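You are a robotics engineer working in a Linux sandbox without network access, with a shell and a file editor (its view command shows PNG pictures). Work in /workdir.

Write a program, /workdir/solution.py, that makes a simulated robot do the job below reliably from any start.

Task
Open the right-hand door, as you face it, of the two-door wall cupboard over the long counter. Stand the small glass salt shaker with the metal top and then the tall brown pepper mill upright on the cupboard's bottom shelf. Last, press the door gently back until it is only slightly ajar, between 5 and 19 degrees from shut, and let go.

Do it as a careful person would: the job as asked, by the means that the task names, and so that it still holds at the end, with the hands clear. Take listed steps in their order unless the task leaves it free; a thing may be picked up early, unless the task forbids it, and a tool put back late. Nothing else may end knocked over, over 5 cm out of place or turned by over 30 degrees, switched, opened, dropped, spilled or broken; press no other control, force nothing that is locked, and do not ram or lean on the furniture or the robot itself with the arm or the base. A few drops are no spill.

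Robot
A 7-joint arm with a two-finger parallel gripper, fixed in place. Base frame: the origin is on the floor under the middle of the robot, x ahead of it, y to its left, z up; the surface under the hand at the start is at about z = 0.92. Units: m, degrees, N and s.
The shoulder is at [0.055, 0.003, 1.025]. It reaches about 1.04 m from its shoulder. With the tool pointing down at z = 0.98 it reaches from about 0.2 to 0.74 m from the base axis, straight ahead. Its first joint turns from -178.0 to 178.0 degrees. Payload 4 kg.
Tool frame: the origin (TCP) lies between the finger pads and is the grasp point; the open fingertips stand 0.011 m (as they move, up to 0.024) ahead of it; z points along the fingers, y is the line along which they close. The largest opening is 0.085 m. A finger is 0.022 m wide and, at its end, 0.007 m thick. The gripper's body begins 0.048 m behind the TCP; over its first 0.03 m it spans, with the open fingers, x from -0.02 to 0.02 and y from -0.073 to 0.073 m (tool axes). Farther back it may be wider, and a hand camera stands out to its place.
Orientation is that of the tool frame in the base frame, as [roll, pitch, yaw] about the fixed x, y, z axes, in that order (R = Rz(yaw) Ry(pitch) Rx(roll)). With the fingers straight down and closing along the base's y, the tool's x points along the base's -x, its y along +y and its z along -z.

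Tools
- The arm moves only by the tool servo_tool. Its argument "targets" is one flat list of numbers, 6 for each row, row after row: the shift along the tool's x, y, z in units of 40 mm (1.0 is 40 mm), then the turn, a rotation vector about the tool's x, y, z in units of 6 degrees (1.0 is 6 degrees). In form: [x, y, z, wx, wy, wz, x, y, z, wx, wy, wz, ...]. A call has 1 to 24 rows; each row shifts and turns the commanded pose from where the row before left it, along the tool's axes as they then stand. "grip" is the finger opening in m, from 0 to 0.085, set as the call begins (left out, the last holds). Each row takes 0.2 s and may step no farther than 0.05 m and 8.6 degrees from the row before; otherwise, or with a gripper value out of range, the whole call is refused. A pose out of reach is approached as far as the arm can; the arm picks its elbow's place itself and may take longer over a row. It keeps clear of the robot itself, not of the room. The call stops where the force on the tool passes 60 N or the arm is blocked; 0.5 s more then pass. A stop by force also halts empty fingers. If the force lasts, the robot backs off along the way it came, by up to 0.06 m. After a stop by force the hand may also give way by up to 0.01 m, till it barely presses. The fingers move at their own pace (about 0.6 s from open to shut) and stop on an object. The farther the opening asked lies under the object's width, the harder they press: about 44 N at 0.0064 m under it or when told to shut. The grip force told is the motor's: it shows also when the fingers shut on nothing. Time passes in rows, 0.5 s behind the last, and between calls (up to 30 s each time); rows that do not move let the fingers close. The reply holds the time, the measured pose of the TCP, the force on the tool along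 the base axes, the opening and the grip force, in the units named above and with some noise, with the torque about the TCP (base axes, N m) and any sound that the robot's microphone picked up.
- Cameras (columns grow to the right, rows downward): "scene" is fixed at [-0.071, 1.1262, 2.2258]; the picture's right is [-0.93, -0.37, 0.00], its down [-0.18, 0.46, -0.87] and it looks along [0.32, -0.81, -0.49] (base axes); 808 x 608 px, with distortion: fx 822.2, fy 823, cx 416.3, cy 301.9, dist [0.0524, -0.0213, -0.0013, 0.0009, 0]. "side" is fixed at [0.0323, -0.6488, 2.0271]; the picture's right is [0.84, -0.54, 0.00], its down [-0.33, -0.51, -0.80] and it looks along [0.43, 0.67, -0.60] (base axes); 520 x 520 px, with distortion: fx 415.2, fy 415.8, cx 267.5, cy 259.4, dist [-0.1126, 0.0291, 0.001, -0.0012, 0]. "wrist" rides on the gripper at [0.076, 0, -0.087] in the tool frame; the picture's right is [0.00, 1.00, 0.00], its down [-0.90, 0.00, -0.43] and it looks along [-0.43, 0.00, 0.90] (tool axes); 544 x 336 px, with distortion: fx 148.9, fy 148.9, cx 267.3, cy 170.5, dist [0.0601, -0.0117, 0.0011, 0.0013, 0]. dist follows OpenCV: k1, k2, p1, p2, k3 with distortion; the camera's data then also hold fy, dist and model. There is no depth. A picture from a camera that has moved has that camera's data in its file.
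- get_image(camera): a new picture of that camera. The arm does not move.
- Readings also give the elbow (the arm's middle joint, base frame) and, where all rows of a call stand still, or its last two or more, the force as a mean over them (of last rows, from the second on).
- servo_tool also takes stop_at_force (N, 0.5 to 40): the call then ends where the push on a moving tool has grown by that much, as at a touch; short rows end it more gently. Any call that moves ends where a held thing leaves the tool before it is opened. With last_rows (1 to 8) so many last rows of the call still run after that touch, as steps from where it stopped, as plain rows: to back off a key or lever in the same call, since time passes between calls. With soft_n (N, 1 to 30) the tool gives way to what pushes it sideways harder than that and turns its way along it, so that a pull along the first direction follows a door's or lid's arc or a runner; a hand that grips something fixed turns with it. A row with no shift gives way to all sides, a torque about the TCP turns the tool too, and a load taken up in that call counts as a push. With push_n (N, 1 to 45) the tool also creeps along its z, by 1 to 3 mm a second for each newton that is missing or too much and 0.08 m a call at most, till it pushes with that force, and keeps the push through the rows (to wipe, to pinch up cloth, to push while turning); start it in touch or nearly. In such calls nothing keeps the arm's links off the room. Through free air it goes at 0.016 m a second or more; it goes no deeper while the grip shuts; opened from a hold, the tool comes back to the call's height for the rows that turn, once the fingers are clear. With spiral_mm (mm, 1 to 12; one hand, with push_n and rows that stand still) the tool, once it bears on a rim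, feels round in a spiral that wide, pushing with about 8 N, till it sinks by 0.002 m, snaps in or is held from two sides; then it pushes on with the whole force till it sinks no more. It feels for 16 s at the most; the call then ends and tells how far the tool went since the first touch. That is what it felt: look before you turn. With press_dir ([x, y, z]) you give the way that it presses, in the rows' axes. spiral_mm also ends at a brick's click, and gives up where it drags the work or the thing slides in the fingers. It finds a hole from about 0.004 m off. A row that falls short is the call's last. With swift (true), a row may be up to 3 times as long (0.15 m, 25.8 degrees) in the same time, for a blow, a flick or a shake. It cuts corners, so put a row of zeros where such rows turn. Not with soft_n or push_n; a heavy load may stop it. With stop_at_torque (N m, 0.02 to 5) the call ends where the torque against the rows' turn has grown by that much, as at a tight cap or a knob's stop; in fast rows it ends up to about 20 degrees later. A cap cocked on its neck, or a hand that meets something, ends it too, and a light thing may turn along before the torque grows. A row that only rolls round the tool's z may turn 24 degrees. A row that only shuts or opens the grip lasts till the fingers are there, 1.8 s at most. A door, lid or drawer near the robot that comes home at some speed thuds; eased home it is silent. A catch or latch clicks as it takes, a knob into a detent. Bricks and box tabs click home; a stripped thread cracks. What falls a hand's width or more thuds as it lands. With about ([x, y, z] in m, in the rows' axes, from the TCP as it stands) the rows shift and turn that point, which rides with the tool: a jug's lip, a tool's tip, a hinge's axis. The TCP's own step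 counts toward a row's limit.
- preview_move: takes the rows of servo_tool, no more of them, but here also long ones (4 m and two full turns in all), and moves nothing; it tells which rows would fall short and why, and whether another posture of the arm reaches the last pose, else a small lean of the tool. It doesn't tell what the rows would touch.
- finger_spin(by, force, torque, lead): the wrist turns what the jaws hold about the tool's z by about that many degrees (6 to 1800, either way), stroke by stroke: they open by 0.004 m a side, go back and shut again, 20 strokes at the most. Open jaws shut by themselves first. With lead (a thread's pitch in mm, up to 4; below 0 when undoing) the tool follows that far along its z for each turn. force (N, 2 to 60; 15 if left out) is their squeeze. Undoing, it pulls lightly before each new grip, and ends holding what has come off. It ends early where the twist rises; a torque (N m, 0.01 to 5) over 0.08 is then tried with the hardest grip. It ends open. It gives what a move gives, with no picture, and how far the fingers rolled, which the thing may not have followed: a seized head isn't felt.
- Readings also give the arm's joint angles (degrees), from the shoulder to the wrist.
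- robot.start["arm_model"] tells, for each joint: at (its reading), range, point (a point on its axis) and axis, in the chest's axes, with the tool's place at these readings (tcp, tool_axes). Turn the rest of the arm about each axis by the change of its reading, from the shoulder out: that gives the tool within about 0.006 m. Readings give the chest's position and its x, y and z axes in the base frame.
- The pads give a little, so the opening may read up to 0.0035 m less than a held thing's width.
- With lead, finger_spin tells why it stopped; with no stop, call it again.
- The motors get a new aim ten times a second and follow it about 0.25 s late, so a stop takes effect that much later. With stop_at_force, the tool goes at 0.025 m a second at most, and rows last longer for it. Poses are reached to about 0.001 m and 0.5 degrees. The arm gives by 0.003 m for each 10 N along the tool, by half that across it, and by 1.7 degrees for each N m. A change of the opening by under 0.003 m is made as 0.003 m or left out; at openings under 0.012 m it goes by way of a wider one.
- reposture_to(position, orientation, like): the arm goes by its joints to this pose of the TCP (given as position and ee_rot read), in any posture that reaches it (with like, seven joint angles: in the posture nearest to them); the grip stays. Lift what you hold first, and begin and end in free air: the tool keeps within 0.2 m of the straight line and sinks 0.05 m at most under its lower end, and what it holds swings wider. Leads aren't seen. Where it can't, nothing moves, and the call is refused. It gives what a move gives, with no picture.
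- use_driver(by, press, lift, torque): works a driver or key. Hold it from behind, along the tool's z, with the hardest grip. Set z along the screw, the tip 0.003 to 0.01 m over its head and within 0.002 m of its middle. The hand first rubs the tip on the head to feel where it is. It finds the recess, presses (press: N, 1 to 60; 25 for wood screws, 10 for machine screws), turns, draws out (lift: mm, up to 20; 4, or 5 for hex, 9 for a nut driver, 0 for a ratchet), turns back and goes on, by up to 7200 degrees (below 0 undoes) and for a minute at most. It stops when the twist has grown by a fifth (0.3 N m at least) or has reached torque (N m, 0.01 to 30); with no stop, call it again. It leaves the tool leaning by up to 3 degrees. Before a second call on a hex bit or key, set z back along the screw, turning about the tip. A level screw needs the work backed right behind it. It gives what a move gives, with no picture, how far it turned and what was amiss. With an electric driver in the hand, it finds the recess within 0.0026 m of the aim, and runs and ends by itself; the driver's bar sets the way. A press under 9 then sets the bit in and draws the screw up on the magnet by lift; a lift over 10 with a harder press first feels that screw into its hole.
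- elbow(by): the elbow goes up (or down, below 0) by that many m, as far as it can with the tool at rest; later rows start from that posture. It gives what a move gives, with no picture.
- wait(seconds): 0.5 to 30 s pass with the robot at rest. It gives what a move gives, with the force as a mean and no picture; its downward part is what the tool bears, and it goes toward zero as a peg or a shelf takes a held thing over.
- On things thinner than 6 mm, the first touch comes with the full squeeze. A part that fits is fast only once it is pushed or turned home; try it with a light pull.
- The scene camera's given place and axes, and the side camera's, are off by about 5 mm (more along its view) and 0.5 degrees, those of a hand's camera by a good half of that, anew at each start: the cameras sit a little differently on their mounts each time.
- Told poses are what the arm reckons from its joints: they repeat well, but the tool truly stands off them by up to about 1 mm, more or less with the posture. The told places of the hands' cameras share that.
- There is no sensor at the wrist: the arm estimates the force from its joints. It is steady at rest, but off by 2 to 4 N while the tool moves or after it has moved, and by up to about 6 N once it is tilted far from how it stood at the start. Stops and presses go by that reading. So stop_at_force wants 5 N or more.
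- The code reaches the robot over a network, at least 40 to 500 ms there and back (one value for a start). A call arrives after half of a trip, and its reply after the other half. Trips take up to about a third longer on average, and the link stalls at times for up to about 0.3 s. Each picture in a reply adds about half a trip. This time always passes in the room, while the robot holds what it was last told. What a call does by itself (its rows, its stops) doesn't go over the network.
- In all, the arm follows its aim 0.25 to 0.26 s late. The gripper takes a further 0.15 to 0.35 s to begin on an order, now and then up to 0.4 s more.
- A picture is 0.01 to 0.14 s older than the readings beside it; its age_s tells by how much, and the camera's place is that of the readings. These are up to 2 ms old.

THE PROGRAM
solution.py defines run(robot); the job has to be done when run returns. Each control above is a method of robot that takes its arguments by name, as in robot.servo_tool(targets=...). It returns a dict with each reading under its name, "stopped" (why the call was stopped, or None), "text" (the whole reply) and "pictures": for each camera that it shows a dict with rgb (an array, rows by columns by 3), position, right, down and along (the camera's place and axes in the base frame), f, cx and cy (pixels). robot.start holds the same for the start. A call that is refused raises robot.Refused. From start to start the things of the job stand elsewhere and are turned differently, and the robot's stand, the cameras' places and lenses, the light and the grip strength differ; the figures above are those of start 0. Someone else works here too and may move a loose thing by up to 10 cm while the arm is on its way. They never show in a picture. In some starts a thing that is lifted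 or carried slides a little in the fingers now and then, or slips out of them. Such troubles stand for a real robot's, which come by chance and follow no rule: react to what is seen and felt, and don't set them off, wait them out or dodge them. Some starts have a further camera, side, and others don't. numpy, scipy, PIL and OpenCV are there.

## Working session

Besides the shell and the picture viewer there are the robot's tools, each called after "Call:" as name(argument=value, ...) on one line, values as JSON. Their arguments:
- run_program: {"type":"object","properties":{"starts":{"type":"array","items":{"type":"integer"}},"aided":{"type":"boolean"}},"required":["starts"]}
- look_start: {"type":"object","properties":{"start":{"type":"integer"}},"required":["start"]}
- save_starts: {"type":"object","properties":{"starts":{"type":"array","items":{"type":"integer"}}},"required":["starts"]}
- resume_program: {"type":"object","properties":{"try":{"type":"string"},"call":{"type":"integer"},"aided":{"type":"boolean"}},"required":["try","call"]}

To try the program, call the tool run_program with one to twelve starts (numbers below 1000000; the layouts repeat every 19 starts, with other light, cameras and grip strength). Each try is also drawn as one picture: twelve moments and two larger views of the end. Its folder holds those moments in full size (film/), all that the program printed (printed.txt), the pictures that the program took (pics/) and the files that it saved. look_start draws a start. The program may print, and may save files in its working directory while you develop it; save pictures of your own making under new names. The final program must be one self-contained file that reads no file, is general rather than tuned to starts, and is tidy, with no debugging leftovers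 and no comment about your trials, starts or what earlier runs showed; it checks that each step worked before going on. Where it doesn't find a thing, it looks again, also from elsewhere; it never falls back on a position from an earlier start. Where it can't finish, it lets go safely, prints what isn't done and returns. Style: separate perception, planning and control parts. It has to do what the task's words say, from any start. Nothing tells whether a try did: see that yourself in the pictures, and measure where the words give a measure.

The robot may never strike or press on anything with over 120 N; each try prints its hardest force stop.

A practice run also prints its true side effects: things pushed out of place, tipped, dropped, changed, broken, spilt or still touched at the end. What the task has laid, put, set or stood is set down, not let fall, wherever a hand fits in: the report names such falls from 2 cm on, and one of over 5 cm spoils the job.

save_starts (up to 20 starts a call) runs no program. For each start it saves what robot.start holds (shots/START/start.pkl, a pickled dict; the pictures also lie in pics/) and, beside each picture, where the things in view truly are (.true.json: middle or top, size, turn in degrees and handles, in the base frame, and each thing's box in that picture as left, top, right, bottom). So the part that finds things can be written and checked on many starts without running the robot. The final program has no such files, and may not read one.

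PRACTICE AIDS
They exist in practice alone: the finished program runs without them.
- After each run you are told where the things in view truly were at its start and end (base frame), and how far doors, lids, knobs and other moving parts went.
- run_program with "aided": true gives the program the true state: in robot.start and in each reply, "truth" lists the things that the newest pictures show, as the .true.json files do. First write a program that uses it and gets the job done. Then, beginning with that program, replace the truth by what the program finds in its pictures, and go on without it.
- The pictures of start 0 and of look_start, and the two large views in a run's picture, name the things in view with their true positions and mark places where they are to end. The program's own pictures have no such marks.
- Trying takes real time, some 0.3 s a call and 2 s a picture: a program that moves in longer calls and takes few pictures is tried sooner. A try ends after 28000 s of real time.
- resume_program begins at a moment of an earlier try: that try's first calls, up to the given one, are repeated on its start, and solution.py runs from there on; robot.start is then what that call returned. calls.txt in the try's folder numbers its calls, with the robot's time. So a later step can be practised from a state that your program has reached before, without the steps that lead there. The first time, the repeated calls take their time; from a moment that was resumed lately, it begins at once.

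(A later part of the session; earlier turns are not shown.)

```bash
cd /workdir && sed -n 380,720p src/c_planning.py
```

```text
@dataclass
class Plan:
    """A way to a manoeuvre, and the choice made for it."""
    cost: float
    manoeuvre: Manoeuvre
    choice: np.ndarray
    legs: np.ndarray            # rows: a pose to go straight to, then a height for the elbow (or NaN)
    last: np.ndarray            # the posture at the manoeuvre's end
    origin: int = 0             # which of the given beginnings it sets out from

    @property
    def path(self):
        return self.manoeuvre.path(self.choice)


@dataclass
class Trials:
    """Many motions rehearsed side by side. One that fails gets an infinite cost."""
    q: np.ndarray
    pose: np.ndarray
    cost: np.ndarray
    origin: np.ndarray
    legs: np.ndarray            # a tuple of them for each trial
    tries: np.ndarray           # how often a search has gone on from each

    @classmethod
    def begin(cls, postures, poses, costs=0.0):
        q, poses = np.atleast_2d(postures, poses)
        legs, zeros = np.empty(len(q), object), np.zeros(len(q))
        legs.fill(())
        return cls(q.copy(), poses.copy(), zeros + costs, np.arange(len(q)), legs, zeros)

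    def __getitem__(self, index):
        return Trials(*(values[index] for values in vars(self).values()))

    def __add__(self, other):
        return Trials(*map(np.concatenate, zip(vars(self).values(), vars(other).values())))

    @property
    def alive(self):
        return np.isfinite(self.cost)

    def thinned(self):
        """The cheapest of each group of trials that end in much the same posture."""
        order = np.argsort(self.cost)
        return self[order[np.unique(np.round(self.q[order] / 0.45), axis=0, return_index=True)[1]]]


class Rehearsal:
    """Works out what the arm will do on its way to a manoeuvre and in it, and what that costs."""

    LEAST_GAP, TRAVEL_GAP, GOOD_GAP = 0.006, 0.018, 0.035
    LEAST_SLACK, TRAVEL_SLACK = 5 * DEG, 10 * DEG

    def __init__(self, arm, room, hand, manoeuvre, postures):
        self.arm, self.room, self.hand, self.manoeuvre = arm, room, hand, manoeuvre
        self.clearance = Clearance(room, hand, aloft=True)
        self.effort = 2.0 if hand.item else 1.0
        # A way may begin in a tighter spot than it would choose.
        self.least_gaps = np.minimum(self.TRAVEL_GAP, self.clearance(arm.forward(postures)).min(0) - 0.003)
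        self.least_slack = min(self.TRAVEL_SLACK, arm.slack(postures).min() - 2 * DEG)

    def _step(self, trials, index, q, poses, clearance, door=None, travelling=True):
        """Move some trials on to poses near by; returns how strained they are there."""
        q, links, error, ease = self.arm.solve(q, poses, 2)
        gaps, slack = clearance(links, door), self.arm.slack(q)
        good = (error < 0.002) & (ease > 0.02) & (np.abs(q - trials.q[index]).max(1) < 25 * DEG)
        if travelling:
            good &= (gaps > self.least_gaps).all(1) & (slack > self.least_slack)
            gaps = gaps - 0.015
        else:
            good &= (gaps.min(1) > self.LEAST_GAP) & (slack > self.LEAST_SLACK)
        trials.q[index], trials.pose[index] = q, poses
        trials.cost[index[~good]] = np.inf
        return (((np.maximum(self.GOOD_GAP - gaps, 0) / 0.02) ** 3).sum(1)
                + (np.maximum(22 * DEG - slack, 0) / (10 * DEG)) ** 2
                + (np.maximum(0.08 - ease, 0) / 0.03) ** 2)

    def travel(self, trials, legs):
        """Add a leg to each trial."""
        for k, leg in enumerate(legs):
            trials.legs[k] += (leg,)
        self._glide(trials, legs[:, :5])
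        self._swivel(trials, legs[:, 5])

    def _glide(self, trials, ends):
        begins, span = trials.pose.copy(), ends - trials.pose
        trials.cost += self.effort * (travel_cost(span) + 0.1)
        counts = np.ceil(np.maximum(np.linalg.norm(span[:, :3], axis=1) / 0.045,
                                    np.linalg.norm(span[:, 3:], axis=1) / (9 * DEG)))
        for step in range(1, int(counts.max()) + 1):
            index = np.flatnonzero(trials.alive & (counts >= step))
            if not len(index):
                break
            poses = begins[index] + span[index] * (step / counts[index, None])
            strain = self._step(trials, index, trials.q[index], poses, self.clearance)
            strain += np.maximum(-poses[:, 0], 0) / 0.03        # the hand keeps in front of the robot
            if self.hand.item:      # a load is carried over the free strip rather than the floor or the cooking things
                depth = self.room.kitchen.from_base(poses[:, :3])[:, 0]
                strain += np.maximum(COUNTER_FRONT + 0.15 - depth, 0) / 0.05
                strain += np.maximum(depth - CLUTTER_FRONT + 0.1, 0) / 0.1
            trials.cost[index] += 0.15 * strain

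    def _swivel(self, trials, heights):
        index = np.flatnonzero(trials.alive & np.isfinite(heights))
        trials.cost[index] += 0.25 * self.effort
        for _ in range(24):
            height, direction, rate = self.arm.swivel(trials.q[index])
            rise = heights[index] - height
            busy = np.abs(rise) > 0.004
            trials.cost[index[busy & (rate < 0.008)]] = np.inf
            busy &= trials.alive[index]
            index, turn = index[busy], np.clip(rise[busy] / rate[busy], -0.2, 0.2)
            if not len(index):
                return
            moved = trials.q[index] + turn[:, None] * direction[busy]
            strain = self._step(trials, index, moved, trials.pose[index], self.clearance)
            trials.cost[index] += 0.15 * strain + 0.2 * self.effort * np.abs(turn)
        trials.cost[index] = np.inf

    def perform(self, trials, choices, begin=0):
        """Let each trial do the manoeuvre with its choice, from a step on."""
        paths, doors = self.manoeuvre.path(choices), self.manoeuvre.doors(choices)
        worst = np.zeros(len(choices))
        for step, stage in list(enumerate(self.manoeuvre.stages(self.room)))[begin:]:
            index = np.flatnonzero(trials.alive)
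            if not len(index):
                break
            strain = self._step(trials, index, trials.q[index], paths[index, step], Clearance(*stage),
                                None if doors is None else doors[index, step], travelling=False)
            trials.cost[index] += strain / paths.shape[1]
            worst[index] = np.maximum(worst[index], strain)
        trials.cost += 0.5 * worst + self.manoeuvre.dislike(choices)


def travel_cost(span):
    return np.linalg.norm(span[..., :3], axis=-1) + 0.25 * np.linalg.norm(span[..., 3:5], axis=-1)


class Planner:
    """Chooses how to do a manoeuvre and how to get there, by rehearsing many ways."""

    JOINT_WEIGHTS = np.array([1.0, 1.2, 0.7, 1.0, 0.5, 0.7, 0.35])
    PATIENCE, MOST_GROWTHS = 3, 40
    FAIR_TRAVEL, REGRIP_COST = 8.0, 7.0
    VIA_SPREAD, HIGHEST_VIA = np.array([0.12, 0.12, 0.12, 0.5, 0.35]), 1.85

    def __init__(self, arm):
        self.arm = arm
        self.random = np.random.default_rng(0)

    def options(self, room, manoeuvre, count=1800):
        """Good ways to do a manoeuvre from unlike postures, however the arm got there; the best first."""
        low, high = np.array(manoeuvre.bounds).T
        hand = manoeuvre.stages(room)[0][1]
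        rehearsal = Rehearsal(self.arm, room, hand, manoeuvre, self.arm.rest[None])
        arrival = rehearsal.clearance
        found = []
        for spread in (0.0, 0.2, 0.1):
            if found:
                parents = self.random.choice(found, count // 3)
                choices = self.random.normal([option.choice for option in parents], spread * (high - low))
                choices = np.clip(choices, low, high)
                seeds = self.random.normal([option.first for option in parents], 2 * spread)
            else:
                choices = self.random.uniform(low, high, (count, len(low)))
                seeds = self.random.uniform(*self.arm.limits.T, (count, 7))
            poses = manoeuvre.path(choices)[:, 0]
            first, links, _, _ = self.arm.solve(seeds, poses, 16)
            can_arrive = arrival(links).min(1) > Rehearsal.TRAVEL_GAP
            can_arrive &= self.arm.slack(first) > Rehearsal.TRAVEL_SLACK
            trials = Trials.begin(first, poses, np.where(can_arrive, 0.0, np.inf))
            rehearsal.perform(trials, choices)
            found += [Option(*row) for row in zip(trials.cost, choices, first) if np.isfinite(row[0])]
            found = self._unlike(found, lambda option: option.first, 24)
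        return found

    @staticmethod
    def _unlike(candidates, posture, most):
        kept = []
        for candidate in sorted(candidates, key=lambda candidate: candidate.cost):
            if all(np.abs(posture(candidate) - posture(other)).max() > 0.7 for other in kept):
                kept.append(candidate)
                if len(kept) == most:
                    break
        return kept

    def plans(self, room, hand, manoeuvre, options, starts, count=700):
        """Plans that end in unlike postures, the best first. starts are the Trials to set out from."""
        if not options:
            return []
        rehearsal = Rehearsal(self.arm, room, hand, manoeuvre, starts.q)
        tree, found, thrift = starts + starts[:0], [], 1.0
        for growth in range(self.MOST_GROWTHS):
            found += self._finish(rehearsal, self._aim(rehearsal, tree, options, thrift, count))
            best = min([plan.cost for plan in found], default=np.inf)
            if best < starts.cost.min() + options[0].cost + rehearsal.effort * (0.5 + 0.4 * growth):
                break
            tree += self._advance(rehearsal, self._aim(rehearsal, tree, options, thrift, count))
            if not found and growth >= self.PATIENCE:       # a long way round will have to do
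                tree, thrift = tree + self._roam(rehearsal, tree, count), 0.7 * thrift
            tree = tree.thinned()
        found = self._unlike(found, lambda plan: plan.last, 8)
        for spread in (0.6, 0.4, 0.2) * (1 if thrift == 1 else 3) if found else ():
            best = found[0]
            shorter = [replace(best, legs=np.delete(best.legs, k, 0)) for k in range(len(best.legs) - 1)]
            for plan in [best] + shorter:
                found += self._vary(rehearsal, starts, plan, spread, count // (3 if plan is best else 12))
            found = self._unlike(found, lambda plan: plan.last, 8)
        return found

    def _aim(self, rehearsal, tree, options, thrift, count):
        """Promising pairs of a trial and an option: the trials, and the choices, poses and postures."""
        choices, firsts = (np.array([getattr(option, name) for option in options]) for name in ("choice", "first"))
        goals = np.repeat(rehearsal.manoeuvre.path(choices)[None, :, 0], len(tree.q), 0)
        goals[..., 3] = nearest_turn(goals[..., 3], tree.pose[:, None, 3])
        costs = (thrift * (tree.cost[:, None] + [option.cost for option in options])
                 + 0.4 * np.sqrt(tree.tries / 4)[:, None] + rehearsal.effort * travel_cost(goals - tree.pose[:, None])
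                 + 0.8 * np.linalg.norm((firsts - tree.q[:, None]) * self.JOINT_WEIGHTS, axis=2))
        odds = 1.0 / (0.7 + costs - costs.min()).ravel() ** 4
        trial, option = np.unravel_index(self.random.choice(odds.size, count, p=odds / odds.sum()), costs.shape)
        np.add.at(tree.tries, trial, 1)
        goals = goals[trial, option]
        turn = goals[:, 3] - tree.pose[trial, 3]
        goals[:, 3] -= 2 * np.pi * np.sign(turn) * (self.random.random(count) < 0.5 * np.abs(turn) / np.pi - 0.1)
        return tree[trial], choices[option], goals, firsts[option]

    def _advance(self, rehearsal, aims):
        """Trials that go one leg farther, about towards the manoeuvre."""
        trials, _, goals, _ = aims
        share = self.random.uniform(-0.6, 1.0, (len(goals), 1))
        turn_apart = self.random.random(goals.shape) < (0, 0, 0, 0.3, 0.3)
        share = np.where(turn_apart, self.random.uniform(-0.6, 1.4, goals.shape), share)
        return self._branch(rehearsal, trials, trials.pose + np.clip(share, 0, 1) * (goals - trials.pose))

    def _roam(self, rehearsal, tree, count):
        """Trials that go one leg farther in any direction, mostly from where few have been."""
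        _, cells, crowds = np.unique(np.round(tree.q[:, :3] / 0.45), axis=0, return_inverse=True, return_counts=True)
        odds = 1.0 / crowds[cells.ravel()] ** 2
        trials = tree[self.random.choice(odds.size, count, p=odds / odds.sum())]
        return self._branch(rehearsal, trials, trials.pose)

    def _branch(self, rehearsal, trials, poses):
        """Those of the trials that get to somewhere near the poses, some with a change of the elbow's height."""
        count = len(poses)
        vias = self.random.normal(poses, self.random.uniform(0.2, 2.0, (count, 1)) * self.VIA_SPREAD)
        vias[:, 2] = np.minimum(vias[:, 2], self.HIGHEST_VIA)
        stay = self.random.random(count) < 0.1
        vias[stay] = trials.pose[stay]
        heights = self.arm.swivel(trials.q)[0] + self.random.normal(0, 0.1, count)
        heights[~stay & (self.random.random(count) < 0.6)] = np.nan
        rehearsal.travel(trials, np.c_[self._level(rehearsal.hand, vias, trials.pose), heights])
        trials.tries[:] = 0
        return trials[trials.alive]

    @staticmethod
    def _level(hand, poses, before):
        """The poses with a held item about upright, or at least no less so than before."""
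        if hand.item:
            poses[..., 4] = np.clip(poses[..., 4], hand.dip - 12 * DEG, np.maximum(hand.dip + 12 * DEG, before[..., 4]))
        return poses

    def _finish(self, rehearsal, aims):
        """Plans in which the trials go straight on to the manoeuvre."""
        trials, choices, goals, firsts = aims
        choices = self._jitter(rehearsal.manoeuvre, choices, 0.25 * self.random.random((len(goals), 1)) ** 2)
        heights = self.random.normal(self.arm.swivel(firsts)[0], 0.02)
        heights[self.random.random(len(goals)) < 0.5] = np.nan
        return self._conclude(rehearsal, trials, np.c_[goals, heights], choices)

    def _jitter(self, manoeuvre, choices, spread):
        low, high = np.array(manoeuvre.bounds).T
        return np.clip(self.random.normal(choices, spread * (high - low)), low, high)

    def _conclude(self, rehearsal, trials, legs, choices):
        """Plans from trials with a last leg, which is bent to end where the manoeuvre begins."""
        goals = rehearsal.manoeuvre.path(choices)[:, 0]
        goals[:, 3] = nearest_turn(goals[:, 3], legs[:, 3])
        rehearsal.travel(trials, np.c_[goals, legs[:, 5]])
        rehearsal.perform(trials, choices)
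        return [Plan(trials.cost[k], rehearsal.manoeuvre, choices[k], np.array(trials.legs[k]), trials.q[k],
                     trials.origin[k]) for k in np.flatnonzero(trials.alive)]

    def _vary(self, rehearsal, starts, plan, spread, count):
        """Plans much like the given one; the first that is tried is the plan itself."""
        spread = spread * np.linspace(0, 1, count)[:, None]
        trials = starts[np.full(count, plan.origin)]
        legs = self.random.normal(plan.legs, spread[:, None] * np.r_[self.VIA_SPREAD, 0.1])
        for k in range(len(plan.legs) - 1):
            rehearsal.travel(trials, self._level(rehearsal.hand, legs[:, k], trials.pose))
        return self._conclude(rehearsal, trials, legs[:, -1], self._jitter(plan.manoeuvre, plan.choice, spread / 2))

    def _ways(self, room, item, dips, put):
        """Pairs of a pick and a put that the arm can do, each with its options and after its least cost."""
        ways = []
        for first in (Pick(room, item, dip) for dip in dips):
            second = put(room.without(item), first.hand)
            options = self.options(room, first)
            onward = options and self.options(room.without(item), second)
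            if onward:
                ways.append((options[0].cost + onward[0].cost, first, options, second, onward))
        return sorted(ways, key=lambda way: way[0])

    def handling(self, room, item, start, aside=False):
        """Plans to pick an item, and to put it on the shelf or else aside, where it can be gripped better.

        For an item that has to be slid free first, the second plan is None.
        """
        best, best_cost = None, np.inf
        direct = item.dips if room.spots[item].upright else item.dips + Pick.RISING_DIPS
        kinds = ((() if aside else direct, Place, 0.0), (item.dips[:2] + Pick.STEEP_DIPS, SetDown, self.REGRIP_COST))
        for dips, put, bother in kinds:
            for least, first, options, second, onward in self._ways(room, item, dips, put):
                if best_cost < least + bother + self.FAIR_TRAVEL:
                    break
                picks = self.plans(room, Hand(), first, options, start)
                ends = picks and Trials.begin(*zip(*[(plan.last, plan.path[-1], plan.cost) for plan in picks]))
                puts = picks and self.plans(room.without(item), first.hand, second, onward, ends)
                if puts and puts[0].cost + bother < best_cost:
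                    best, best_cost = (picks[puts[0].origin], puts[0]), puts[0].cost + bother
            if best_cost < self.REGRIP_COST + self.FAIR_TRAVEL:
                break
        return best or (self._freeing(room, item, start), None)

    def _freeing(self, room, item, start):
        """A plan to slide an item that can't be picked out from among the cooking things."""
        for drag in (Drag(room, item, brush) for brush in Drag.BRUSHES):
            if not drag.spot.upright and abs(drag.inward(drag.point)) > 0.05:
                plans = self.plans(room, Hand(), drag, self.options(room, drag), start)
                if plans:
                    return plans[0]
        raise Trouble(f"there is no way to take the {item.name} from where it is")

    def review(self, room, hand, plan, start, count=1):
        """The plan, or with count > 1 the best one like it, as it goes from start; None if it fails."""
        rehearsal = Rehearsal(self.arm, room, hand, plan.manoeuvre, start.q)
        found = self._vary(rehearsal, start, replace(plan, origin=0), 0.2, count)
        return min(found, key=lambda plan: plan.cost, default=None)
```

```bash
cd /workdir && cat src/d_control.py src/e_job.py
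```

```text
# ======================================================================================
# Control
# ======================================================================================

class Driver:
    """Moves the arm, keeps its latest readings, and notices when a held item is lost."""

    MOST_ROWS, ROW_SHIFT, ROW_TURN = 24, 0.04, 6 * DEG      # the servo's limit and units
    BRISK, STEADY, SLOW, FEELING = 0.03, 0.018, 0.008, 0.001    # strides: the shift in one row
    TURN_PER_STRIDE = 200 * DEG
    GIVE = 0.00015              # how far the arm yields to each newton across the tool

    def __init__(self, robot):
        self.robot, self.reading = robot, robot.start
        self.loaded = False
        self.pose = np.zeros(5)
        self.anchor()

    @property
    def frame(self):
        """The TCP and the tool's axes as they read."""
        turn = Rotation.from_euler("xyz", self.reading["ee_rot"], degrees=True)
        return np.array(self.reading["position"]), turn.as_matrix()

    @property
    def posture(self):
        return np.radians(self.reading["joint angles"])

    @property
    def gap(self):
        return self.reading["finger_gap"]

    @property
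    def force(self):
        return np.array(self.reading["force"])

    def anchor(self):
        """Take the pose as it reads for the one commanded."""
        self.aim = tcp, tool = self.frame
        yaw = nearest_turn(np.arctan2(tool[0, 1], -tool[1, 1]), self.pose[3])
        self.pose = np.r_[tcp, yaw, np.arctan2(-tool[2, 2], tool[2, 0])]

    def _note(self, reading):
        self.reading = reading
        if reading["stopped"]:
            self.anchor()
        if self.loaded and (self.gap < 0.02 or "left the tool" in (reading["stopped"] or "")):
            self.loaded = False
            raise Slipped("the item slipped out of the fingers")

    def rest(self, seconds=0.5):
        self._note(self.robot.wait(seconds=seconds))

    def grip(self, gap):
        self.loaded = False
        self._note(self.robot.servo_tool(targets=[0.0] * 24, grip=float(gap)))

    def raise_elbow(self, by):
        self._note(self.robot.elbow(by=float(by)))
        self.anchor()

    def glide(self, poses, stride, **options):
        """Run the tool straight from pose to pose. Tells whether it got to the last one."""
        steps, turn = [self.pose], max(stride * self.TURN_PER_STRIDE, 2 * DEG)
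        for pose in np.atleast_2d(poses):
            span = pose - steps[-1]
            count = int(max(np.linalg.norm(span[:3]) / stride, np.linalg.norm(span[3:]) / turn)) + 1
            steps += list(steps_between(steps[-1], pose, count))
        for k in range(1, len(steps), self.MOST_ROWS):
            rows = np.concatenate([self._row(pose) for pose in steps[k:k + self.MOST_ROWS]])
            self._note(self.robot.servo_tool(targets=rows.tolist(), **options))
            if self.reading["stopped"] or np.linalg.norm(self.frame[0] - self.aim[0]) > 0.015:
                self.anchor()
                return False
        return True

    def _row(self, pose):
        """The servo's row that takes the commanded pose on to the given one."""
        tcp, tool = self.aim
        self.pose, self.aim = pose, (pose[:3], pose_axes(pose))
        turn = Rotation.from_matrix(tool.T @ self.aim[1]).as_rotvec()
        return np.r_[(pose[:3] - tcp) @ tool / self.ROW_SHIFT, turn / self.ROW_TURN]

    def follow(self, poses, stride, **options):
        """Glide along a path that begins near by, whatever whole turns its yaw is counted with."""
        poses = np.atleast_2d(poses)
        self.pose = np.r_[self.pose[:3], nearest_turn(self.pose[3], poses[0, 3]), self.pose[4]]
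        return self.glide(poses, stride, **options)

    def lower_till_borne(self, pose, leeway):
        """Lower the load towards a pose, and by the leeway beyond, till something bears it. Tells whether it does."""
        for _ in range(6):
            self.rest()
            height = self.frame[0][2]
            if self.follow(shifted(pose, up=-leeway), self.FEELING, stop_at_force=6):
                return False
            # A stop well above the pose counts only if the tool gets no farther when tried again.
            reached = self.frame[0][2]
            if reached < pose[2] + 0.003 or reached > height - 0.004:
                return True
        return False

    def swing(self, poses, hinge, least_gap):
        """Take a gripped handle along its arc, yielding where it pulls towards the hinge or away from it."""
        free, offset = self.force, np.zeros(5)
        for piece in np.array_split(poses, 5):
            if not self.follow(piece + offset, self.STEADY) or self.gap < least_gap:
                return False
            outward = unit((self.pose[:3] - hinge) * [1.0, 1.0, 0.0])
            push = (self.force - free) @ outward
            offset[:3] += self.GIVE * (push - np.clip(push, -3, 3)) * outward
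        return True


# ======================================================================================
# The job
# ======================================================================================

class Job:
    """The steps of the job: each looks, plans, moves and checks, and may be tried again."""

    WORKTOP = ((COUNTER_FRONT, -0.08), (-0.45, 0.8))        # where the items may be, kitchen frame
    LOOKOUTS = ((-0.28, 0.2), (-0.28, -0.15), (-0.28, 0.5))
    SEARCHES = 2                                            # how often the lookouts are gone through in vain
    FAINT, PLAIN, CERTAIN = 0.12, 0.25, 0.55                # degrees of support for a sighting
    SAME_PLACE = 0.035                                      # how far off the fixed cameras may be
    WIDE, OPEN, AJAR, AJAR_LEEWAY = (70 * DEG, 100 * DEG), 66 * DEG, 12 * DEG, 4.5 * DEG

    def __init__(self, robot):
        self.robot, self.arm, self.driver = robot, Arm(robot.start), Driver(robot)
        self.eyes, self.planner = Eyes(robot, self.arm, self.driver), Planner(self.arm)
        self.room, self.hand = None, Hand()
        self.shelved = []
        self.lost = {}                          # Item -> where it was last known to be
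        self.doubted = {SALT: [], PEPPER: []}   # spots where it seemed to be, but was not seen from near by

    def do(self):
        steps = [("find the cupboard", self.find_cupboard, 3), ("open the door", self.open_door, 4),
                 ("stand the salt shaker on the shelf", lambda: self.stow(SALT), 14),
                 ("stand the pepper mill on the shelf", lambda: self.stow(PEPPER), 14),
                 ("press the door back till it is ajar", self.leave_ajar, 5)]
        for done, (_, step, tries) in enumerate(steps):
            trouble = self.attempt(step, tries)
            if trouble:
                self.attempt(self.let_go, 3)
                print(f"Stopped, as {trouble}. Not done: {'; '.join(name for name, _, _ in steps[done:])}.")
                return
        print("Done: both are on the shelf and the door is ajar.")

    def attempt(self, step, tries):
        """Try a step till it works; returns the last trouble if it never does."""
        troubles = []
        while len(troubles) < tries and sum(isinstance(trouble, Missing) for trouble in troubles) < self.SEARCHES:
            try:
                return step()
            except (Trouble, self.robot.Refused) as trouble:
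                print(f"Trouble: {trouble}.")
                troubles.append(trouble)
                if self.hand.item and not self.driver.loaded:
                    self.note_loss()
                self.driver.anchor()
        return troubles[-1]

    # ---- Getting about

    @property
    def here(self):
        return Trials.begin(self.driver.posture, self.driver.pose)

    def plan(self, manoeuvre):
        options = self.planner.options(self.room, manoeuvre)
        plans = self.planner.plans(self.room, self.hand, manoeuvre, options, self.here)
        if not plans:
            raise Trouble("the arm finds no clear way")
        return plans[0]

    def adapt(self, plan):
        """The plan suited to where the arm now is: as it stands, a little changed, or made anew."""
        for count in (1, 250):
            found = self.planner.review(self.room, self.hand, plan, self.here, count)
            if found and found.cost < plan.cost + (0.5 if count == 1 else 3.0):
                return found
        return self.plan(plan.manoeuvre)

    def travel(self, plan):
        """Go leg by leg to where a plan's manoeuvre begins; returns the plan as it then stands."""
        for _ in range(16):
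            self.driver.anchor()
            plan = self.adapt(plan)
            (*pose, height), later = plan.legs[0], plan.legs[1:]
            if not len(later) and np.isnan(height) and travel_cost(pose - self.driver.pose) < 0.015:
                return plan
            if not self.driver.glide(pose, Driver.STEADY if self.hand.item else Driver.BRISK):
                raise Trouble("the arm was held up on its way")
            if np.isfinite(height):
                self.driver.raise_elbow(height - self.arm.swivel(self.driver.posture[None])[0][0])
            plan = replace(plan, legs=later if len(later) else np.array([[*pose, np.nan]]))
        raise Trouble("the arm doesn't go where it should")

    def go(self, manoeuvre):
        return self.travel(self.plan(manoeuvre))

    def set_gap(self, gap):
        if abs(self.driver.gap - gap) > 0.003:
            self.driver.grip(gap)
        self.hand = Hand(gap)

    def move(self, poses, stride, **options):
        if not self.driver.follow(poses, stride, **options):
            raise Trouble("the hand met something")

    def retrace(self, path):
        """Go back to a path's beginning from as far along it as the hand has come."""
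        passed = np.linalg.norm(path[:, :3] - path[0, :3], axis=1) <= np.linalg.norm(self.driver.pose[:3] - path[0, :3])
        self.driver.follow(path[passed][::-1], Driver.SLOW)

    # ---- The cupboard and its door

    def find_cupboard(self):
        pictures = self.eyes.look_round() if self.room else self.eyes.first()
        kitchen, match = CupboardFinder.kitchen(pictures)
        if match < 0.6 and not self.room:
            self.move(self.driver.pose + [-0.06, 0.0, 0.12, 0.0, 0.0], Driver.STEADY)
            earlier, pictures = pictures, self.eyes.look_round()
            kitchen, match = CupboardFinder.kitchen(earlier + pictures)
        if match < 0.4:
            raise Trouble("the cupboard isn't seen")
        self.room = Room(kitchen)
        self.survey(pictures)
        self.go(Pull(self.room, self.WIDE))
        kitchen, match = CupboardFinder.refined(self.eyes.look(), kitchen)
        if match < 0.2:
            raise Trouble("the cupboard isn't where it seemed to be")
        self.room = replace(self.room, kitchen=kitchen)

    def measure_door(self):
        """Take the door's angle from a slanting look at it."""
        headings = (20 * DEG, 50 * DEG) if self.room.door < 25 * DEG else (-50 * DEG, 0.0)
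        self.go(View(self.room, (0.0, 0.4, 1.6), headings, (-40 * DEG, 0.0), (0.26, 0.40)))
        angle, match = CupboardFinder.door([self.eyes.look()], self.room.kitchen)
        if match < 0.2:
            angle, match = CupboardFinder.door(self.eyes.look_round(), self.room.kitchen)
        if match < 0.15:
            raise Trouble("the door isn't seen")
        self.room = replace(self.room, door=max(angle, 0.0))

    def pull_door(self, final_angles):
        path, held = self.go(Pull(self.room, final_angles)).path, slice(Pull.APPROACH + 1, Pull.APPROACH + Pull.ARC + 1)
        self.set_gap(Pull.GAP)
        gripped = self.driver.follow(path[:held.start], Driver.SLOW, stop_at_force=12)
        if gripped:
            self.driver.grip(0.0)
            gripped = abs(self.driver.gap - 2 * HANDLE_RADIUS) < 0.004
        swung = gripped and self.driver.swing(path[held], self.room.kitchen.to_base([0.0, 0.0, 0.0]), HANDLE_RADIUS)
        if gripped:
            x, y, _ = self.room.kitchen.from_base(self.driver.pose[:3])
            self.room = replace(self.room, door=np.angle(complex(x, y) / complex(*HANDLE_XY)))
        self.set_gap(Pull.RELEASE_GAP)
        self.move(shifted(self.driver.pose, Pull.RETREAT), Driver.STEADY)
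        if not swung:
            self.measure_door()
            raise Trouble("the hand lost the door's handle" if gripped else "the hand missed the door's handle")

    def open_door(self):
        if self.room.door < self.OPEN:
            self.pull_door(self.WIDE)
        # The door may have swung on after it was let go.
        angle, match = CupboardFinder.door(self.eyes.look_round(), self.room.kitchen,
                                           self.room.door - 15 * DEG, self.room.door + 10 * DEG)
        if match < 0.15:
            self.measure_door()
        elif abs(angle - self.room.door) > 4 * DEG:
            self.room = replace(self.room, door=angle)
        if self.room.door < self.OPEN:
            raise Trouble("the door isn't open far enough")

    def leave_ajar(self):
        if self.room.door < self.AJAR - self.AJAR_LEEWAY:
            self.pull_door((30 * DEG, 40 * DEG))
        if self.room.door > self.AJAR + self.AJAR_LEEWAY:
            self.set_gap(0.0)
            path = self.go(Press(self.room, self.AJAR)).path
            if self.driver.follow(path[:Press.APPROACH + Press.ARC + 1], Driver.SLOW, stop_at_force=25):
                self.room = replace(self.room, door=self.AJAR)
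                self.move(path[-2:], Driver.STEADY)
            else:
                self.move(shifted(self.driver.pose, Press.STAND_OFF), Driver.STEADY)
        self.measure_door()
        if abs(self.room.door - self.AJAR) > self.AJAR_LEEWAY:
            raise Trouble(f"the door stands at {self.room.door / DEG:.0f} degrees")

    # ---- Finding the items

    def locate(self, item, pictures, least):
        """The most credible sighting of an item on the counter, or None. One that got lost may be lying."""
        finder, kitchen, known = ItemFinder(item), self.room.kitchen, self.room.spots.get(item)
        last = known.point(item.height / 2) if known else self.lost.get(item)
        areas = [self.WORKTOP]
        if last is not None:
            areas.append(np.clip(square(kitchen.from_base(last), 0.13), *np.transpose(self.WORKTOP)[..., None]))

        def credit(sighting):
            middle = sighting.spot.point(item.height / 2)
            strayed = 0.0 if last is None else np.clip(np.linalg.norm((middle - last)[:2]) - 0.03, 0, 0.24)
            cluttered = kitchen.from_base(middle)[0] > CLUTTER_FRONT - 0.02
            if sighting.spot.upright:
                return sighting.support - 0.4 * strayed - 0.25 * cluttered
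            # From above, a lying item's body passes for a standing item more easily than the other way round.
            return sighting.support - 0.4 * strayed - 0.1 * cluttered + 0.07 * (sighting.close > finder.CLEAR)

        def rank(sighting):
            return credit(sighting) - 0.15 * sum(sighting.spot.near(spot, 0.05) for spot in self.doubted[item])
        found = [sighting for upright in ((True, False) if item in self.lost else (True,)) for area in areas
                 for sighting in finder.sightings(pictures, kitchen, area, upright)
                 if credit(sighting) > least or known and sighting.spot.near(known, self.SAME_PLACE)]
        return max(found, key=rank, default=None)

    def doubt(self, item):
        """Give up an item's place, since a closer look doesn't bear it out."""
        self.lost[item] = self.room.spots[item].point(item.height / 2)
        self.doubted[item].append(self.room.spots[item])
        self.room = self.room.without(item)

    def survey(self, pictures, least=PLAIN):
        """Bring the places of the items on the counter up to date; returns their sightings."""
        sightings = {item: self.locate(item, pictures, least)
                     for item in (SALT, PEPPER) if item not in self.shelved and item is not self.hand.item}
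        for item, sighting in sightings.items():
            known = self.room.spots.get(item)
            # The fixed cameras alone are too rough to mend a known place by a little.
            elsewhere = sighting and not (known and sighting.spot.near(known, self.SAME_PLACE))
            if elsewhere or sighting and sighting.close > ItemFinder.CLEAR:
                self.room = self.room.with_item(item, sighting.spot)
        return sightings

    def find(self, item):
        """Look from where the hand is, and then from over the counter till both items' places are known.

        A faint sighting is only taken once no lookout has given a plain one.
        """
        lookouts = list(self.LOOKOUTS)
        if item in self.lost:
            lookouts.insert(0, np.clip(self.room.kitchen.from_base(self.lost[item])[:2], (-0.38, -0.3), (-0.2, 0.6)))
        self.survey(self.eyes.look_round())
        for least, lookout in product((self.PLAIN, self.FAINT), lookouts):
            if len(self.room.spots) == 2:
                return
            view = View(self.room, (*lookout, COUNTER_Z), (-130 * DEG, 130 * DEG), (35 * DEG, 75 * DEG), (0.29, 0.38))
            if self.planner.options(self.room, view):
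                self.go(view)
                self.survey(self.eyes.look_round(), least)
        if item not in self.room.spots:
            raise Missing(f"the {item.name} isn't seen")

    def note_loss(self, gap=FULL_GAP):
        """After a slip, note where it happened and let the item come to rest."""
        self.lost[self.hand.item] = self.driver.frame[0]
        self.set_gap(gap)
        self.driver.rest(2.0)

    # ---- Moving the items

    def stow(self, item):
        for _ in range(4):
            plan = self.plan_to_put(item) if self.hand.item else self.take(item)
            if plan:
                self.put(plan)
            if item in self.shelved:
                return
        raise Trouble(f"the {item.name} can't be gripped so that it goes into the cupboard")

    def plan_to_put(self, due):
        """A plan that takes the held item to the shelf if it is due and can get there, else back to the counter."""
        if self.hand.item is due:
            with suppress(Trouble):
                return self.plan(Place(self.room, self.hand))
        return self.plan(SetDown(self.room, self.hand))

    def take(self, item, aside=False):
        """Pick an item up, or first the other if it is in the way; returns the plan for putting it down.

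        An item that lies wedged is only slid free, and None is returned.
        """
        self.set_gap(FULL_GAP)
        self.find(item)
        for _ in range(3):
            try:
                plan, onward = self.planner.handling(self.room, item, self.here, aside)
            except Trouble:
                if item is SALT and self.room.crowded:
                    return self.take(PEPPER, aside=True)
                self.doubt(item)
                raise
            plan, before = self.travel(plan), self.room.spots[item]
            pictures = self.eyes.look_round()
            sighting = self.survey(pictures)[item]
            if not self.room.spots[item].near(before, 0.03):
                continue
            if not sighting or (sighting.close < ItemFinder.CLEAR and sighting.support < self.CERTAIN):
                self.doubt(item)
                raise Trouble(f"the {item.name} isn't where it seemed to be")
            plan = self.travel(replace(plan, manoeuvre=plan.manoeuvre.anew(self.room)))
            path = self.grip_item(plan, pictures[0])
            if onward:
                self.lift(path)
            else:
                self.slide_free(plan.manoeuvre, path)
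            return onward
        raise Trouble(f"the {item.name} doesn't stay where it is")

    def grip_item(self, plan, from_above):
        """Go down to an item, look once more and grip it; returns the path, suited to what was seen."""
        grasp, path, kitchen = plan.manoeuvre, plan.path, self.room.kitchen
        item, finder = grasp.item, ItemFinder(grasp.item)
        self.set_gap(grasp.gap)
        try:
            self.move(path[:Grasp.NEAR + 1], Driver.STEADY)
            close = self.eyes.look()
            spot, match = finder.again([close], kitchen, grasp.spot, 0.03)
            if not (match > finder.CLEAR or finder.outlined(close, spot)) or not spot.near(grasp.spot, 0.025):
                raise Trouble(f"the {item.name} is no longer in front of the hand")
            self.room = self.room.with_item(item, finder.again([close, from_above], kitchen, spot, 0.006)[0])
            grasp = grasp.anew(self.room)
            path = grasp.path(np.clip(plan.choice, *np.transpose(grasp.bounds)))
            self.move(path[Grasp.NEAR:Grasp.GRIP + 1], Driver.SLOW, stop_at_force=10)
            self.driver.grip(0.0)
            if not grasp.MISFIT[0] < self.driver.gap - item.grip_width < grasp.MISFIT[1]:
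                self.driver.grip(grasp.gap)
                raise Trouble(f"the fingers missed the {item.name}")
        except Trouble:
            self.retrace(path[:Grasp.NEAR + 1])
            self.doubt(item)
            raise
        self.room, self.hand = self.room.without(item), grasp.hand
        self.lost.pop(item, None)
        self.doubted[item].clear()
        return path

    def lift(self, path):
        self.driver.loaded = True
        try:
            self.move(path[Grasp.GRIP + 1:], Driver.STEADY)
        except Slipped:
            self.note_loss()
            self.driver.follow(path[-1], Driver.STEADY)
            raise

    def slide_free(self, drag, path):
        self.driver.follow(path[Drag.GRIP + 1:Drag.OUT + 1], Driver.SLOW, stop_at_force=15)
        self.lost[drag.item] = self.driver.frame[0]
        self.set_gap(drag.gap)
        self.move(path[Drag.OUT:], Driver.STEADY)

    def put(self, plan):
        """Stand the held item on the shelf or the counter, as planned, and check that it stands."""
        item, finder, kind = self.hand.item, ItemFinder(self.hand.item), type(plan.manoeuvre)
        plan, gripped = self.travel(plan), self.hand
        # The item may have slid down between the fingers.
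        drop = finder.held(self.eyes.look(), *self.driver.frame, gripped)[0]
        if drop > gripped.drop + 0.003:
            self.hand = replace(gripped, drop=drop)
            plan = self.travel(replace(plan, manoeuvre=kind(self.room, self.hand)))
        path, place = plan.path, plan.manoeuvre
        try:
            self.move(path[:Place.OVER + 1], Driver.SLOW, stop_at_force=10)
            if not self.driver.lower_till_borne(path[Place.DOWN], self.hand.drop - gripped.drop + 0.03):
                raise Trouble(f"nothing bears the {item.name}")
        except Slipped:
            self.note_loss(place.gap)
            self.retrace(path[:Place.OVER + 1])
            if kind is SetDown or self.room.kitchen.from_base(self.lost[item])[0] < DOOR_THICKNESS:
                raise
            return self.check_shelf(item, self.lost[item])
        except Trouble:
            self.retrace(path[:Place.OVER + 1])
            raise
        self.set_gap(place.gap)
        rise = max(self.driver.pose[2] - path[Place.DOWN, 2], 0.0)
        self.driver.follow(shifted(path[Place.DOWN + 1:], up=rise), Driver.SLOW)
        if kind is Place:
            self.check_shelf(item, place.spot(plan.choice).foot)
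        else:
            self.room = self.room.with_item(item, place.spot(plan.choice))

    def check_shelf(self, item, near):
        """See that an item stands on the shelf near a point, from where the hand is or else from farther off."""
        finder, kitchen = ItemFinder(item), self.room.kitchen
        x, y, _ = kitchen.from_base(near)
        for second_look in (False, True):
            if second_look:
                headings, dips = (-35 * DEG, 20 * DEG), (-10 * DEG, 10 * DEG)
                self.go(View(self.room, (x, y, SHELF_Z + 0.05), headings, dips, (0.17, 0.26)))
            spot, match = finder.standing([self.eyes.look()], kitchen, square((x, y), 0.04), SHELF_Z)
            if match > 0.17:
                self.room = self.room.with_item(item, spot)
                self.shelved.append(item)
                return
        self.lost[item] = near
        raise Trouble(f"the {item.name} isn't seen standing on the shelf")

    def let_go(self):
        """Leave nothing in the hand."""
        if self.hand.item:
            self.put(self.plan(SetDown(self.room, self.hand)))


def run(robot):
    Job(robot).do()
```

```bash
cd /workdir && cat spy.py pev.py sub.py bres.sh sm.sh smoke.py h0.py; ls runs | tail -30
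```

```text
# ---- practice harness (not part of the final program)
import pickle,time,traceback,builtins
np.set_printoptions(precision=3,suppress=True,linewidth=220)
LOG=open('log.txt','w')
def log(*a): builtins.print(*a,file=LOG,flush=True)
def print(*a): log('PRINT',*a); builtins.print(*a)
class Spy:
    def __init__(s,r):
        s.r=r; s.start=dict(r.start); s.Refused=r.Refused; s.log=[]; s.pics=[]; s.truth={}; s.tr(r.start); s.last=r.start; s.tag='start'; s.job=None; s.lifts=0
        if NOSIDE is True or (NOSIDE==2 and int(abs(r.start['joint angles'][0])*10+.5)%2): s.start['pictures']={k:v for k,v in r.start['pictures'].items() if k!='side'}
        for c,p in r.start['pictures'].items(): s.keep(c,p,r.start)
    def tr(s,o):
        for x in o.get('truth') or []: s.truth[x['name']]=x
    def keep(s,cam,p,o):
        p=dict(p); p['rgb']=cv2.imencode('.png',p['rgb'])[1]
        s.pics.append(dict(cam=cam,pic=p,tag=s.tag,truth=dict(s.truth),seen=[x['name'] for x in o.get('truth') or []],reading={k:v for k,v in s.last.items() if k not in('pictures','truth')},call=len(s.log),kitchen=s.job and s.job.room and tuple(vars(s.job.room.kitchen).values()),hand=s.job and (s.job.hand.item and s.job.hand.item.name,s.job.hand.dip,s.job.hand.drop)))
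    def __getattr__(s,n):
        def f(**kw):
            s.tag='/'.join(x.name for x in traceback.extract_stack() if x.name in vars(Job) and x.name not in('do','attempt','go','move','__init__'))
            try: o=getattr(s.r,n)(**kw)
            except s.Refused as e: log('  REFUSED',n,e); raise
            s.tr(o); oo={k:v for k,v in o.items() if k not in('pictures','truth')}; s.log.append((n,kw,oo,s.tag))
            if n=='get_image': s.keep(kw['camera'],o['pictures'][kw['camera']],o); log('  %d pic %s %s'%(len(s.log),kw['camera'],s.tag))
            else:
                s.last=o
                log('  %d %s t%.0f'%(len(s.log),n[:5],o['t']),s.tag.split('/')[-1],'r%d'%(len(kw.get('targets',[]))//6),{k:round(v,3) for k,v in kw.items() if k!='targets'} or '',o['position'],'F',o['force'],'g',o['finger_gap'],o['finger_force'],np.round(o['joint angles']).astype(int),(o['stopped'] or '')[:70],o.get('heard',''))
            return o
        return f
def true(it):
    t=SPY.truth.get(it.name); return t and (t['centre'],t.get('tilt'))
def wrap(cls,name,show):
    raw=vars(cls)[name]; f=getattr(cls,name)
    def g(*a,**k):
        t=time.time(); r=f(*a,**k); m=show(r,*a,**k)
        if m: log('*',name,m,'%.1fs'%(time.time()-t))
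        return r
    setattr(cls,name,staticmethod(g) if isinstance(raw,classmethod) else g)
def kerr(K):
    d=SPY.truth.get('right pantry cupboard door')
    if not d: return np.array([K.x,K.y,K.yaw/DEG])
    if not hasattr(Spy,'K'):
        piv=np.array(d['pivot']); h=np.array(d['handles'][0])-piv; Spy.K=Kitchen(piv[0],piv[1],np.radians(5*round(np.degrees(np.arctan2(h[1],h[0])-np.arctan2(0.362,-0.038))/5)))
    return 'err',np.r_[(Spy.K.from_base(K.to_base([-0.038,0.362,0]))-[-0.038,0.362,0])[:2]*1000,(K.yaw-Spy.K.yaw)/DEG].round(1)
def sp(it,s): return '%s %s %s true %s'%(it.name[:4],s.point(it.height/2),'up' if s.upright else 'lie%.0f'%np.degrees(np.arctan2(s.axis[1],s.axis[0])),true(it))
def pl(p): return p and '%s c%.1f L%d E%d %s'%(type(p.manoeuvre).__name__,p.cost,len(p.legs),np.isfinite(p.legs[:,5]).sum(),p.choice)
wrap(CupboardFinder,'kitchen',lambda r,*a:'%s m%.2f'%(kerr(r[0]),r[1]))
wrap(CupboardFinder,'refined',lambda r,*a:'%s m%.2f'%(kerr(r[0]),r[1]))
wrap(CupboardFinder,'door',lambda r,p,*a:'%.1f m%.2f n%d true %s'%(r[0]/DEG,r[1],len(p),SPY.truth.get('right pantry cupboard door',{}).get('now')))
wrap(Job,'locate',lambda r,j,it,p,least:'sup%.2f close%.2f %s'%(r.support,r.close,sp(it,r.spot)) if r else '%s NONE %s'%(it.name,true(it)))
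for n in('standing','again'): wrap(ItemFinder,n,lambda r,f,*a,**k:'m%.2f %s'%(r[1],sp(f.item,r[0])) if traceback.extract_stack()[-3].name in vars(Job) else None)
wrap(ItemFinder,'held',lambda r,f,p,tcp,tool,h:'drop %.4f m%.2f was %.4f true %s'%(*r,h.drop,true(f.item) and (round(tcp[2]-true(f.item)[0][2]+f.item.height/2,4),true(f.item)[1])))
wrap(Planner,'handling',lambda r,*a:'style %.3f %s | %s'%(r[0].manoeuvre.style,pl(r[0]),pl(r[1])))
wrap(Job,'plan',lambda r,*a:pl(r))
wrap(Planner,'review',lambda r,s,room,h,p,st,n:'n%d %.1f -> %s'%(n,p.cost,pl(r)) if n>1 or not r else None)
_put=Job.put
def put(j,plan):
    SPY.lifts+=1
    if SPY.lifts in DROPS:
        rng=np.random.default_rng(int(SPY.start['joint angles'][0]*10+9999)+SPY.lifts)
        K=j.room.kitchen; k=K.from_base(j.driver.pose[:3]); inw=np.r_[turned([1.,0,0],K.yaw),0,0]
        j.driver.glide(j.driver.pose+[0,0,1.07-k[2],0,max(0.9-j.driver.pose[4],0.)]+(-.29-k[0])*inw,0.02)
        log('FORCED DROP'); j.driver.loaded=False; j.driver.glide(j.driver.pose+.07*inw,0.018,grip=0.085); j.driver.glide(j.driver.pose+[0,0,.1,0,0],0.02); raise Slipped('forced drop')
    return _put(j,plan)
Job.put=put
def run(robot):
    global SPY
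    SPY=Spy(robot); t=time.time()
    try: SPY.job=Job(SPY); SPY.job.do()
    except Exception: log(traceback.format_exc()); raise
    finally: pickle.dump(dict(log=SPY.log,pics=SPY.pics),open('dump.pkl','wb')); log('real %.0f s'%(time.time()-t))
import os; os.environ['OMP_NUM_THREADS']='1'
import sys,time,glob
exec(open('src/a_shapes.py').read()+open('src/b_perception.py').read())
cv2.setNumThreads(1)
from cam import load,truth,kframe
from dv import dump
from mont import mont,save
np.set_printoptions(precision=3,suppress=True,linewidth=220)
IDS=[0,1,2]+list(range(4,22))+list(range(23,41))
ARM=Arm(load(0))
def mk(data,reading):
    b=Body(Hand(reading['finger_gap'])); c=b.centres(ARM.forward(np.radians(reading['joint angles'])[None]))[0]
    p=Picture(data,c,b.radii); p.data=data; return p
def kerr(K,T):
    T=Kitchen(*T); d=T.from_base(K.to_base([-0.038,0.362,0]))-[-0.038,0.362,0]; return np.r_[d[:2]*1000,np.degrees(K.yaw-T.yaw)].round(1)
RUNS=sorted(glob.glob('runs/007*'))
def tool_of(r): return np.array(r['position']),Rotation.from_euler('xyz',r['ee_rot'],degrees=True).as_matrix()
def bare(data): return Picture(data,np.array([[9.,9,9]]),np.array([0.01]))
def calib(D):
    return np.mean([mount_error(bare(x['pic']),*tool_of(x['reading']))[0] for x in D['pics'] if x['cam']=='wrist' and x['tag'].split()[0] in('start','cupboard')],0)
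def mk2(x,e):
    d=dict(x['pic'])
    if x['cam']=='wrist': d['position']=d['position']+tool_of(x['reading'])[1]@e
    return mk(d,x['reading'])
def stand(F,P,K,z=0.92,xs=(-.44,-.1),ys=(-.45,.8),count=6):
    def score(g,scale):
        feet=K.to_base(np.c_[g,np.full(len(g),z)]); ax=np.tile(UP,(len(g),1))
        return sum(F.score(p,feet,ax,scale) for p in P)
    g=lattice(np.arange(*xs,0.006),np.arange(*ys,0.006)); sc=in_batches(lambda b:score(b,Picture.COARSE),g)
    return sorted([climb(lambda b:score(b,Picture.FINE),x,(0.003,0.003)) for x in peaks(g,sc,0.025,count)],key=lambda f:-f[1])
def rep(fits,t):
    d=[np.linalg.norm(f[0][:2]-t[:2]) for f in fits]; good=[(f,dd) for f,dd in zip(fits,d) if dd<0.03]; bad=[f for f,dd in zip(fits,d) if dd>=0.03]
    a='%4.1fmm %.2f'%(good[0][1]*1000,good[0][0][1]) if good else '   none    '
    return a+'/%.2f'%(bad[0][1] if bad else 0)+('!' if d[0]>0.03 else ' ')
from cam import proj
def crop(p,F,spots,centre,size=0.09,S=300,gamma=0.7):
    c=p.data; uv=proj(c,centre)
    if not np.isfinite(uv).all(): return np.zeros((S,S,3),np.uint8)
    r=size*c['f']/((centre-c['position'])@c['along']); s=S/2/r
    M=np.array([[s,0,S/2-s*uv[0]],[0,s,S/2-s*uv[1]]]); im=cv2.warpAffine((255*(c['rgb']/255.)**gamma).astype(np.uint8),M,(S,S),flags=cv2.INTER_CUBIC)
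    for sp,col in zip(spots,((0,255,0),(255,0,0),(255,255,0))):
        for pts,_ in F.outline(sp.foot[None],sp.axis[None],p.position):
            for q in proj(c,pts[0]):
                if np.isfinite(q).all(): cv2.circle(im,tuple((M@np.r_[q,1]).round().astype(int).tolist()),1,col,-1)
    return im

AREA=((-.44,-.08),(-.45,.8))
def near(t,r): return ((max(t[0]-r,-.44),t[0]+r),(t[1]-r,t[1]+r))
def er(f,it,x): return '%5.1f %.2f'%(np.linalg.norm(f[0].point(it.height/2)-x[it.name]['centre'])*1000,f[1])
def calib2(D): return np.median([mount_error(bare(x['pic']),*tool_of(x['reading']))[0] for x in [x for x in D['pics'] if x['cam']=='wrist' and x['reading']['finger_gap']>.084][:5]],0)
def pairs(pattern):
    "HIGH and NEAR wrist pictures of each pick"
    for d in sorted(glob.glob(pattern)):
        D=dump(d); e=calib2(D); W=[x for x in D['pics'] if x['cam']=='wrist']
        for a,b in zip(W,W[1:]):
            if b['tag'].endswith('grip_item'):
                tcp=np.array(b['reading']['position']); it=min((SALT,PEPPER),key=lambda i:np.linalg.norm((tcp+.06*tool_of(b['reading'])[1][:,2])-b['truth'][i.name]['centre']))
                yield d,it,mk2(a,e),mk2(b,e),Kitchen(*b['kitchen']),b['truth'][it.name],b
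def sub(f,pairs):
    s=open(f).read()
    for a,b in pairs:
        assert s.count(a)==1,(f,a,s.count(a))
        s=s.replace(a,b)
    open(f,'w').write(s)
def between(f,a,b,new):
    s=open(f).read(); i=s.index(a); j=s.index(b,i) if b else len(s)
    open(f,'w').write(s[:i]+new+s[j:])
#!/bin/bash
# bres.sh <run dir> <spy call number> <salt|pepper> <door deg> <cams>
cd /workdir; ./build.sh spy False; cat resume_head.py >> solution.py
python3 - "$@" >> solution.py <<'P'
import sys,pickle
D=pickle.load(open(sys.argv[1]+'/dump.pkl','rb')); k=[x['kitchen'] for x in D['pics']][-1]
print('KITCHEN=%r; DUE=%r; DOOR=%s; CAMS=%r'%(tuple(map(float,k)),sys.argv[3],sys.argv[4],sys.argv[5].split(',')))
P
cat resume.py >> solution.py
#!/bin/bash
# compact summary of the logs of one batch
for d in runs/$1_start*; do echo "== $d $(tail -1 $d/log.txt)"; grep -E '^\*|PRINT|FORCED|REFUSED|Error|stopped' $d/log.txt | grep -vE 'review n1|review n250.*-> [A-Z][a-z]+ c|changed by as much as was ask.*XX' | grep -vE "${2:-^$}" | sed -E 's/np\.float64//g; s/\(.err., array//; s/ [0-9.]+s$//' | cut -c1-${3:-150}; done
# runs solution.py on a saved start up to its first robot call
import runpy,pickle,os,sys,tempfile
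start=pickle.load(open('/workdir/shots/%s/start.pkl'%(sys.argv[1] if sys.argv[1:] else 1),'rb'))
os.chdir(tempfile.mkdtemp())
class Stop(BaseException): pass
class R:
    class Refused(Exception): pass
    def __getattr__(s,n):
        def f(**k): raise Stop(n)
        return f
r=R(); r.start=start
try: runpy.run_path('/workdir/solution.py')['run'](r)
except Stop as e: print('reached first call',e)
from pev import *
import pickle
out=[]
for d in sorted(glob.glob('runs/0[12]*')):
    try: D=dump(d); e=calib2(D)
    except Exception: continue
    for b in D['pics']:
        if b['cam']=='wrist' and b['tag'].endswith('put') and b.get('hand') and b['hand'][0]:
            name,dip,drop=b['hand']; T=b['truth'].get(name); tcp,tool=tool_of(b['reading'])
            g=[o for n,kw,o,t in D['log'][:b['call']] if kw.get('grip')==0.0][-1]
            if b['reading']['finger_gap']<.02: continue
            tdip=dip; true=None; it=SALT if name==SALT.name else PEPPER
            if d.startswith('runs/023'): tdip=-np.arcsin(tool_of(g)[1][2,2])
            if T and name in b['seen']:
                if (T.get('tilt') or 0)>90: continue
                up=np.cos(tdip)*tool[:,0]-np.sin(tdip)*tool[:,2]; fw=np.cross(up,tool[:,1]); v=np.array(T['centre'])-tcp
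                true=np.array([it.height/2-v@up,v@fw,tdip])
                if abs(np.degrees(np.arccos(up[2]))-(T.get('tilt') or 0))>4: print('tilt differs',d,b['call'],np.degrees(np.arccos(up[2])),T.get('tilt'))
            out.append(dict(d=d[5:],call=b['call'],x=dict(pic=b['pic'],reading=b['reading'],cam='wrist'),e=e,name=name,dip=dip,drop=drop,true=true,g0=g['finger_gap']))
pickle.dump(out,open('held.pkl','wb')); print(len(out),sum(o['true'] is not None for o in out))
ims=[]
for o in out:
    if o['d'].startswith('023') and o['true'] is not None:
        im=cv2.resize((255*(o['x']['pic']['rgb'][70:290,190:345]/255.)**.75).astype(np.uint8),(155,220)); t=o['true']
        cv2.putText(im,'%.0f %.0f %.0f'%(t[0]*1e3,t[1]*1e3,(t[2]-o['dip'])/DEG),(2,14),0,.5,(255,255,0),1); ims.append(im)
ims+=[ims[0]*0]*(-len(ims)%11)
cv2.imwrite('v/x.png',np.vstack([np.hstack(ims[k:k+11]) for k in range(0,len(ims),11)])[...,::-1])
020_start106
020_start107
020_start108
020_start109
020_start110
020_start111
020_start112
021_start113
021_start114
021_start115
021_start116
021_start118
021_start119
022_start120
022_start121
022_start122
022_start123
022_start124
022_start125
022_start126
022_start127
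022_start128
022_start129
022_start130
022_start131
023_start101
023_start103
023_start105
023_start106
023_start110
```

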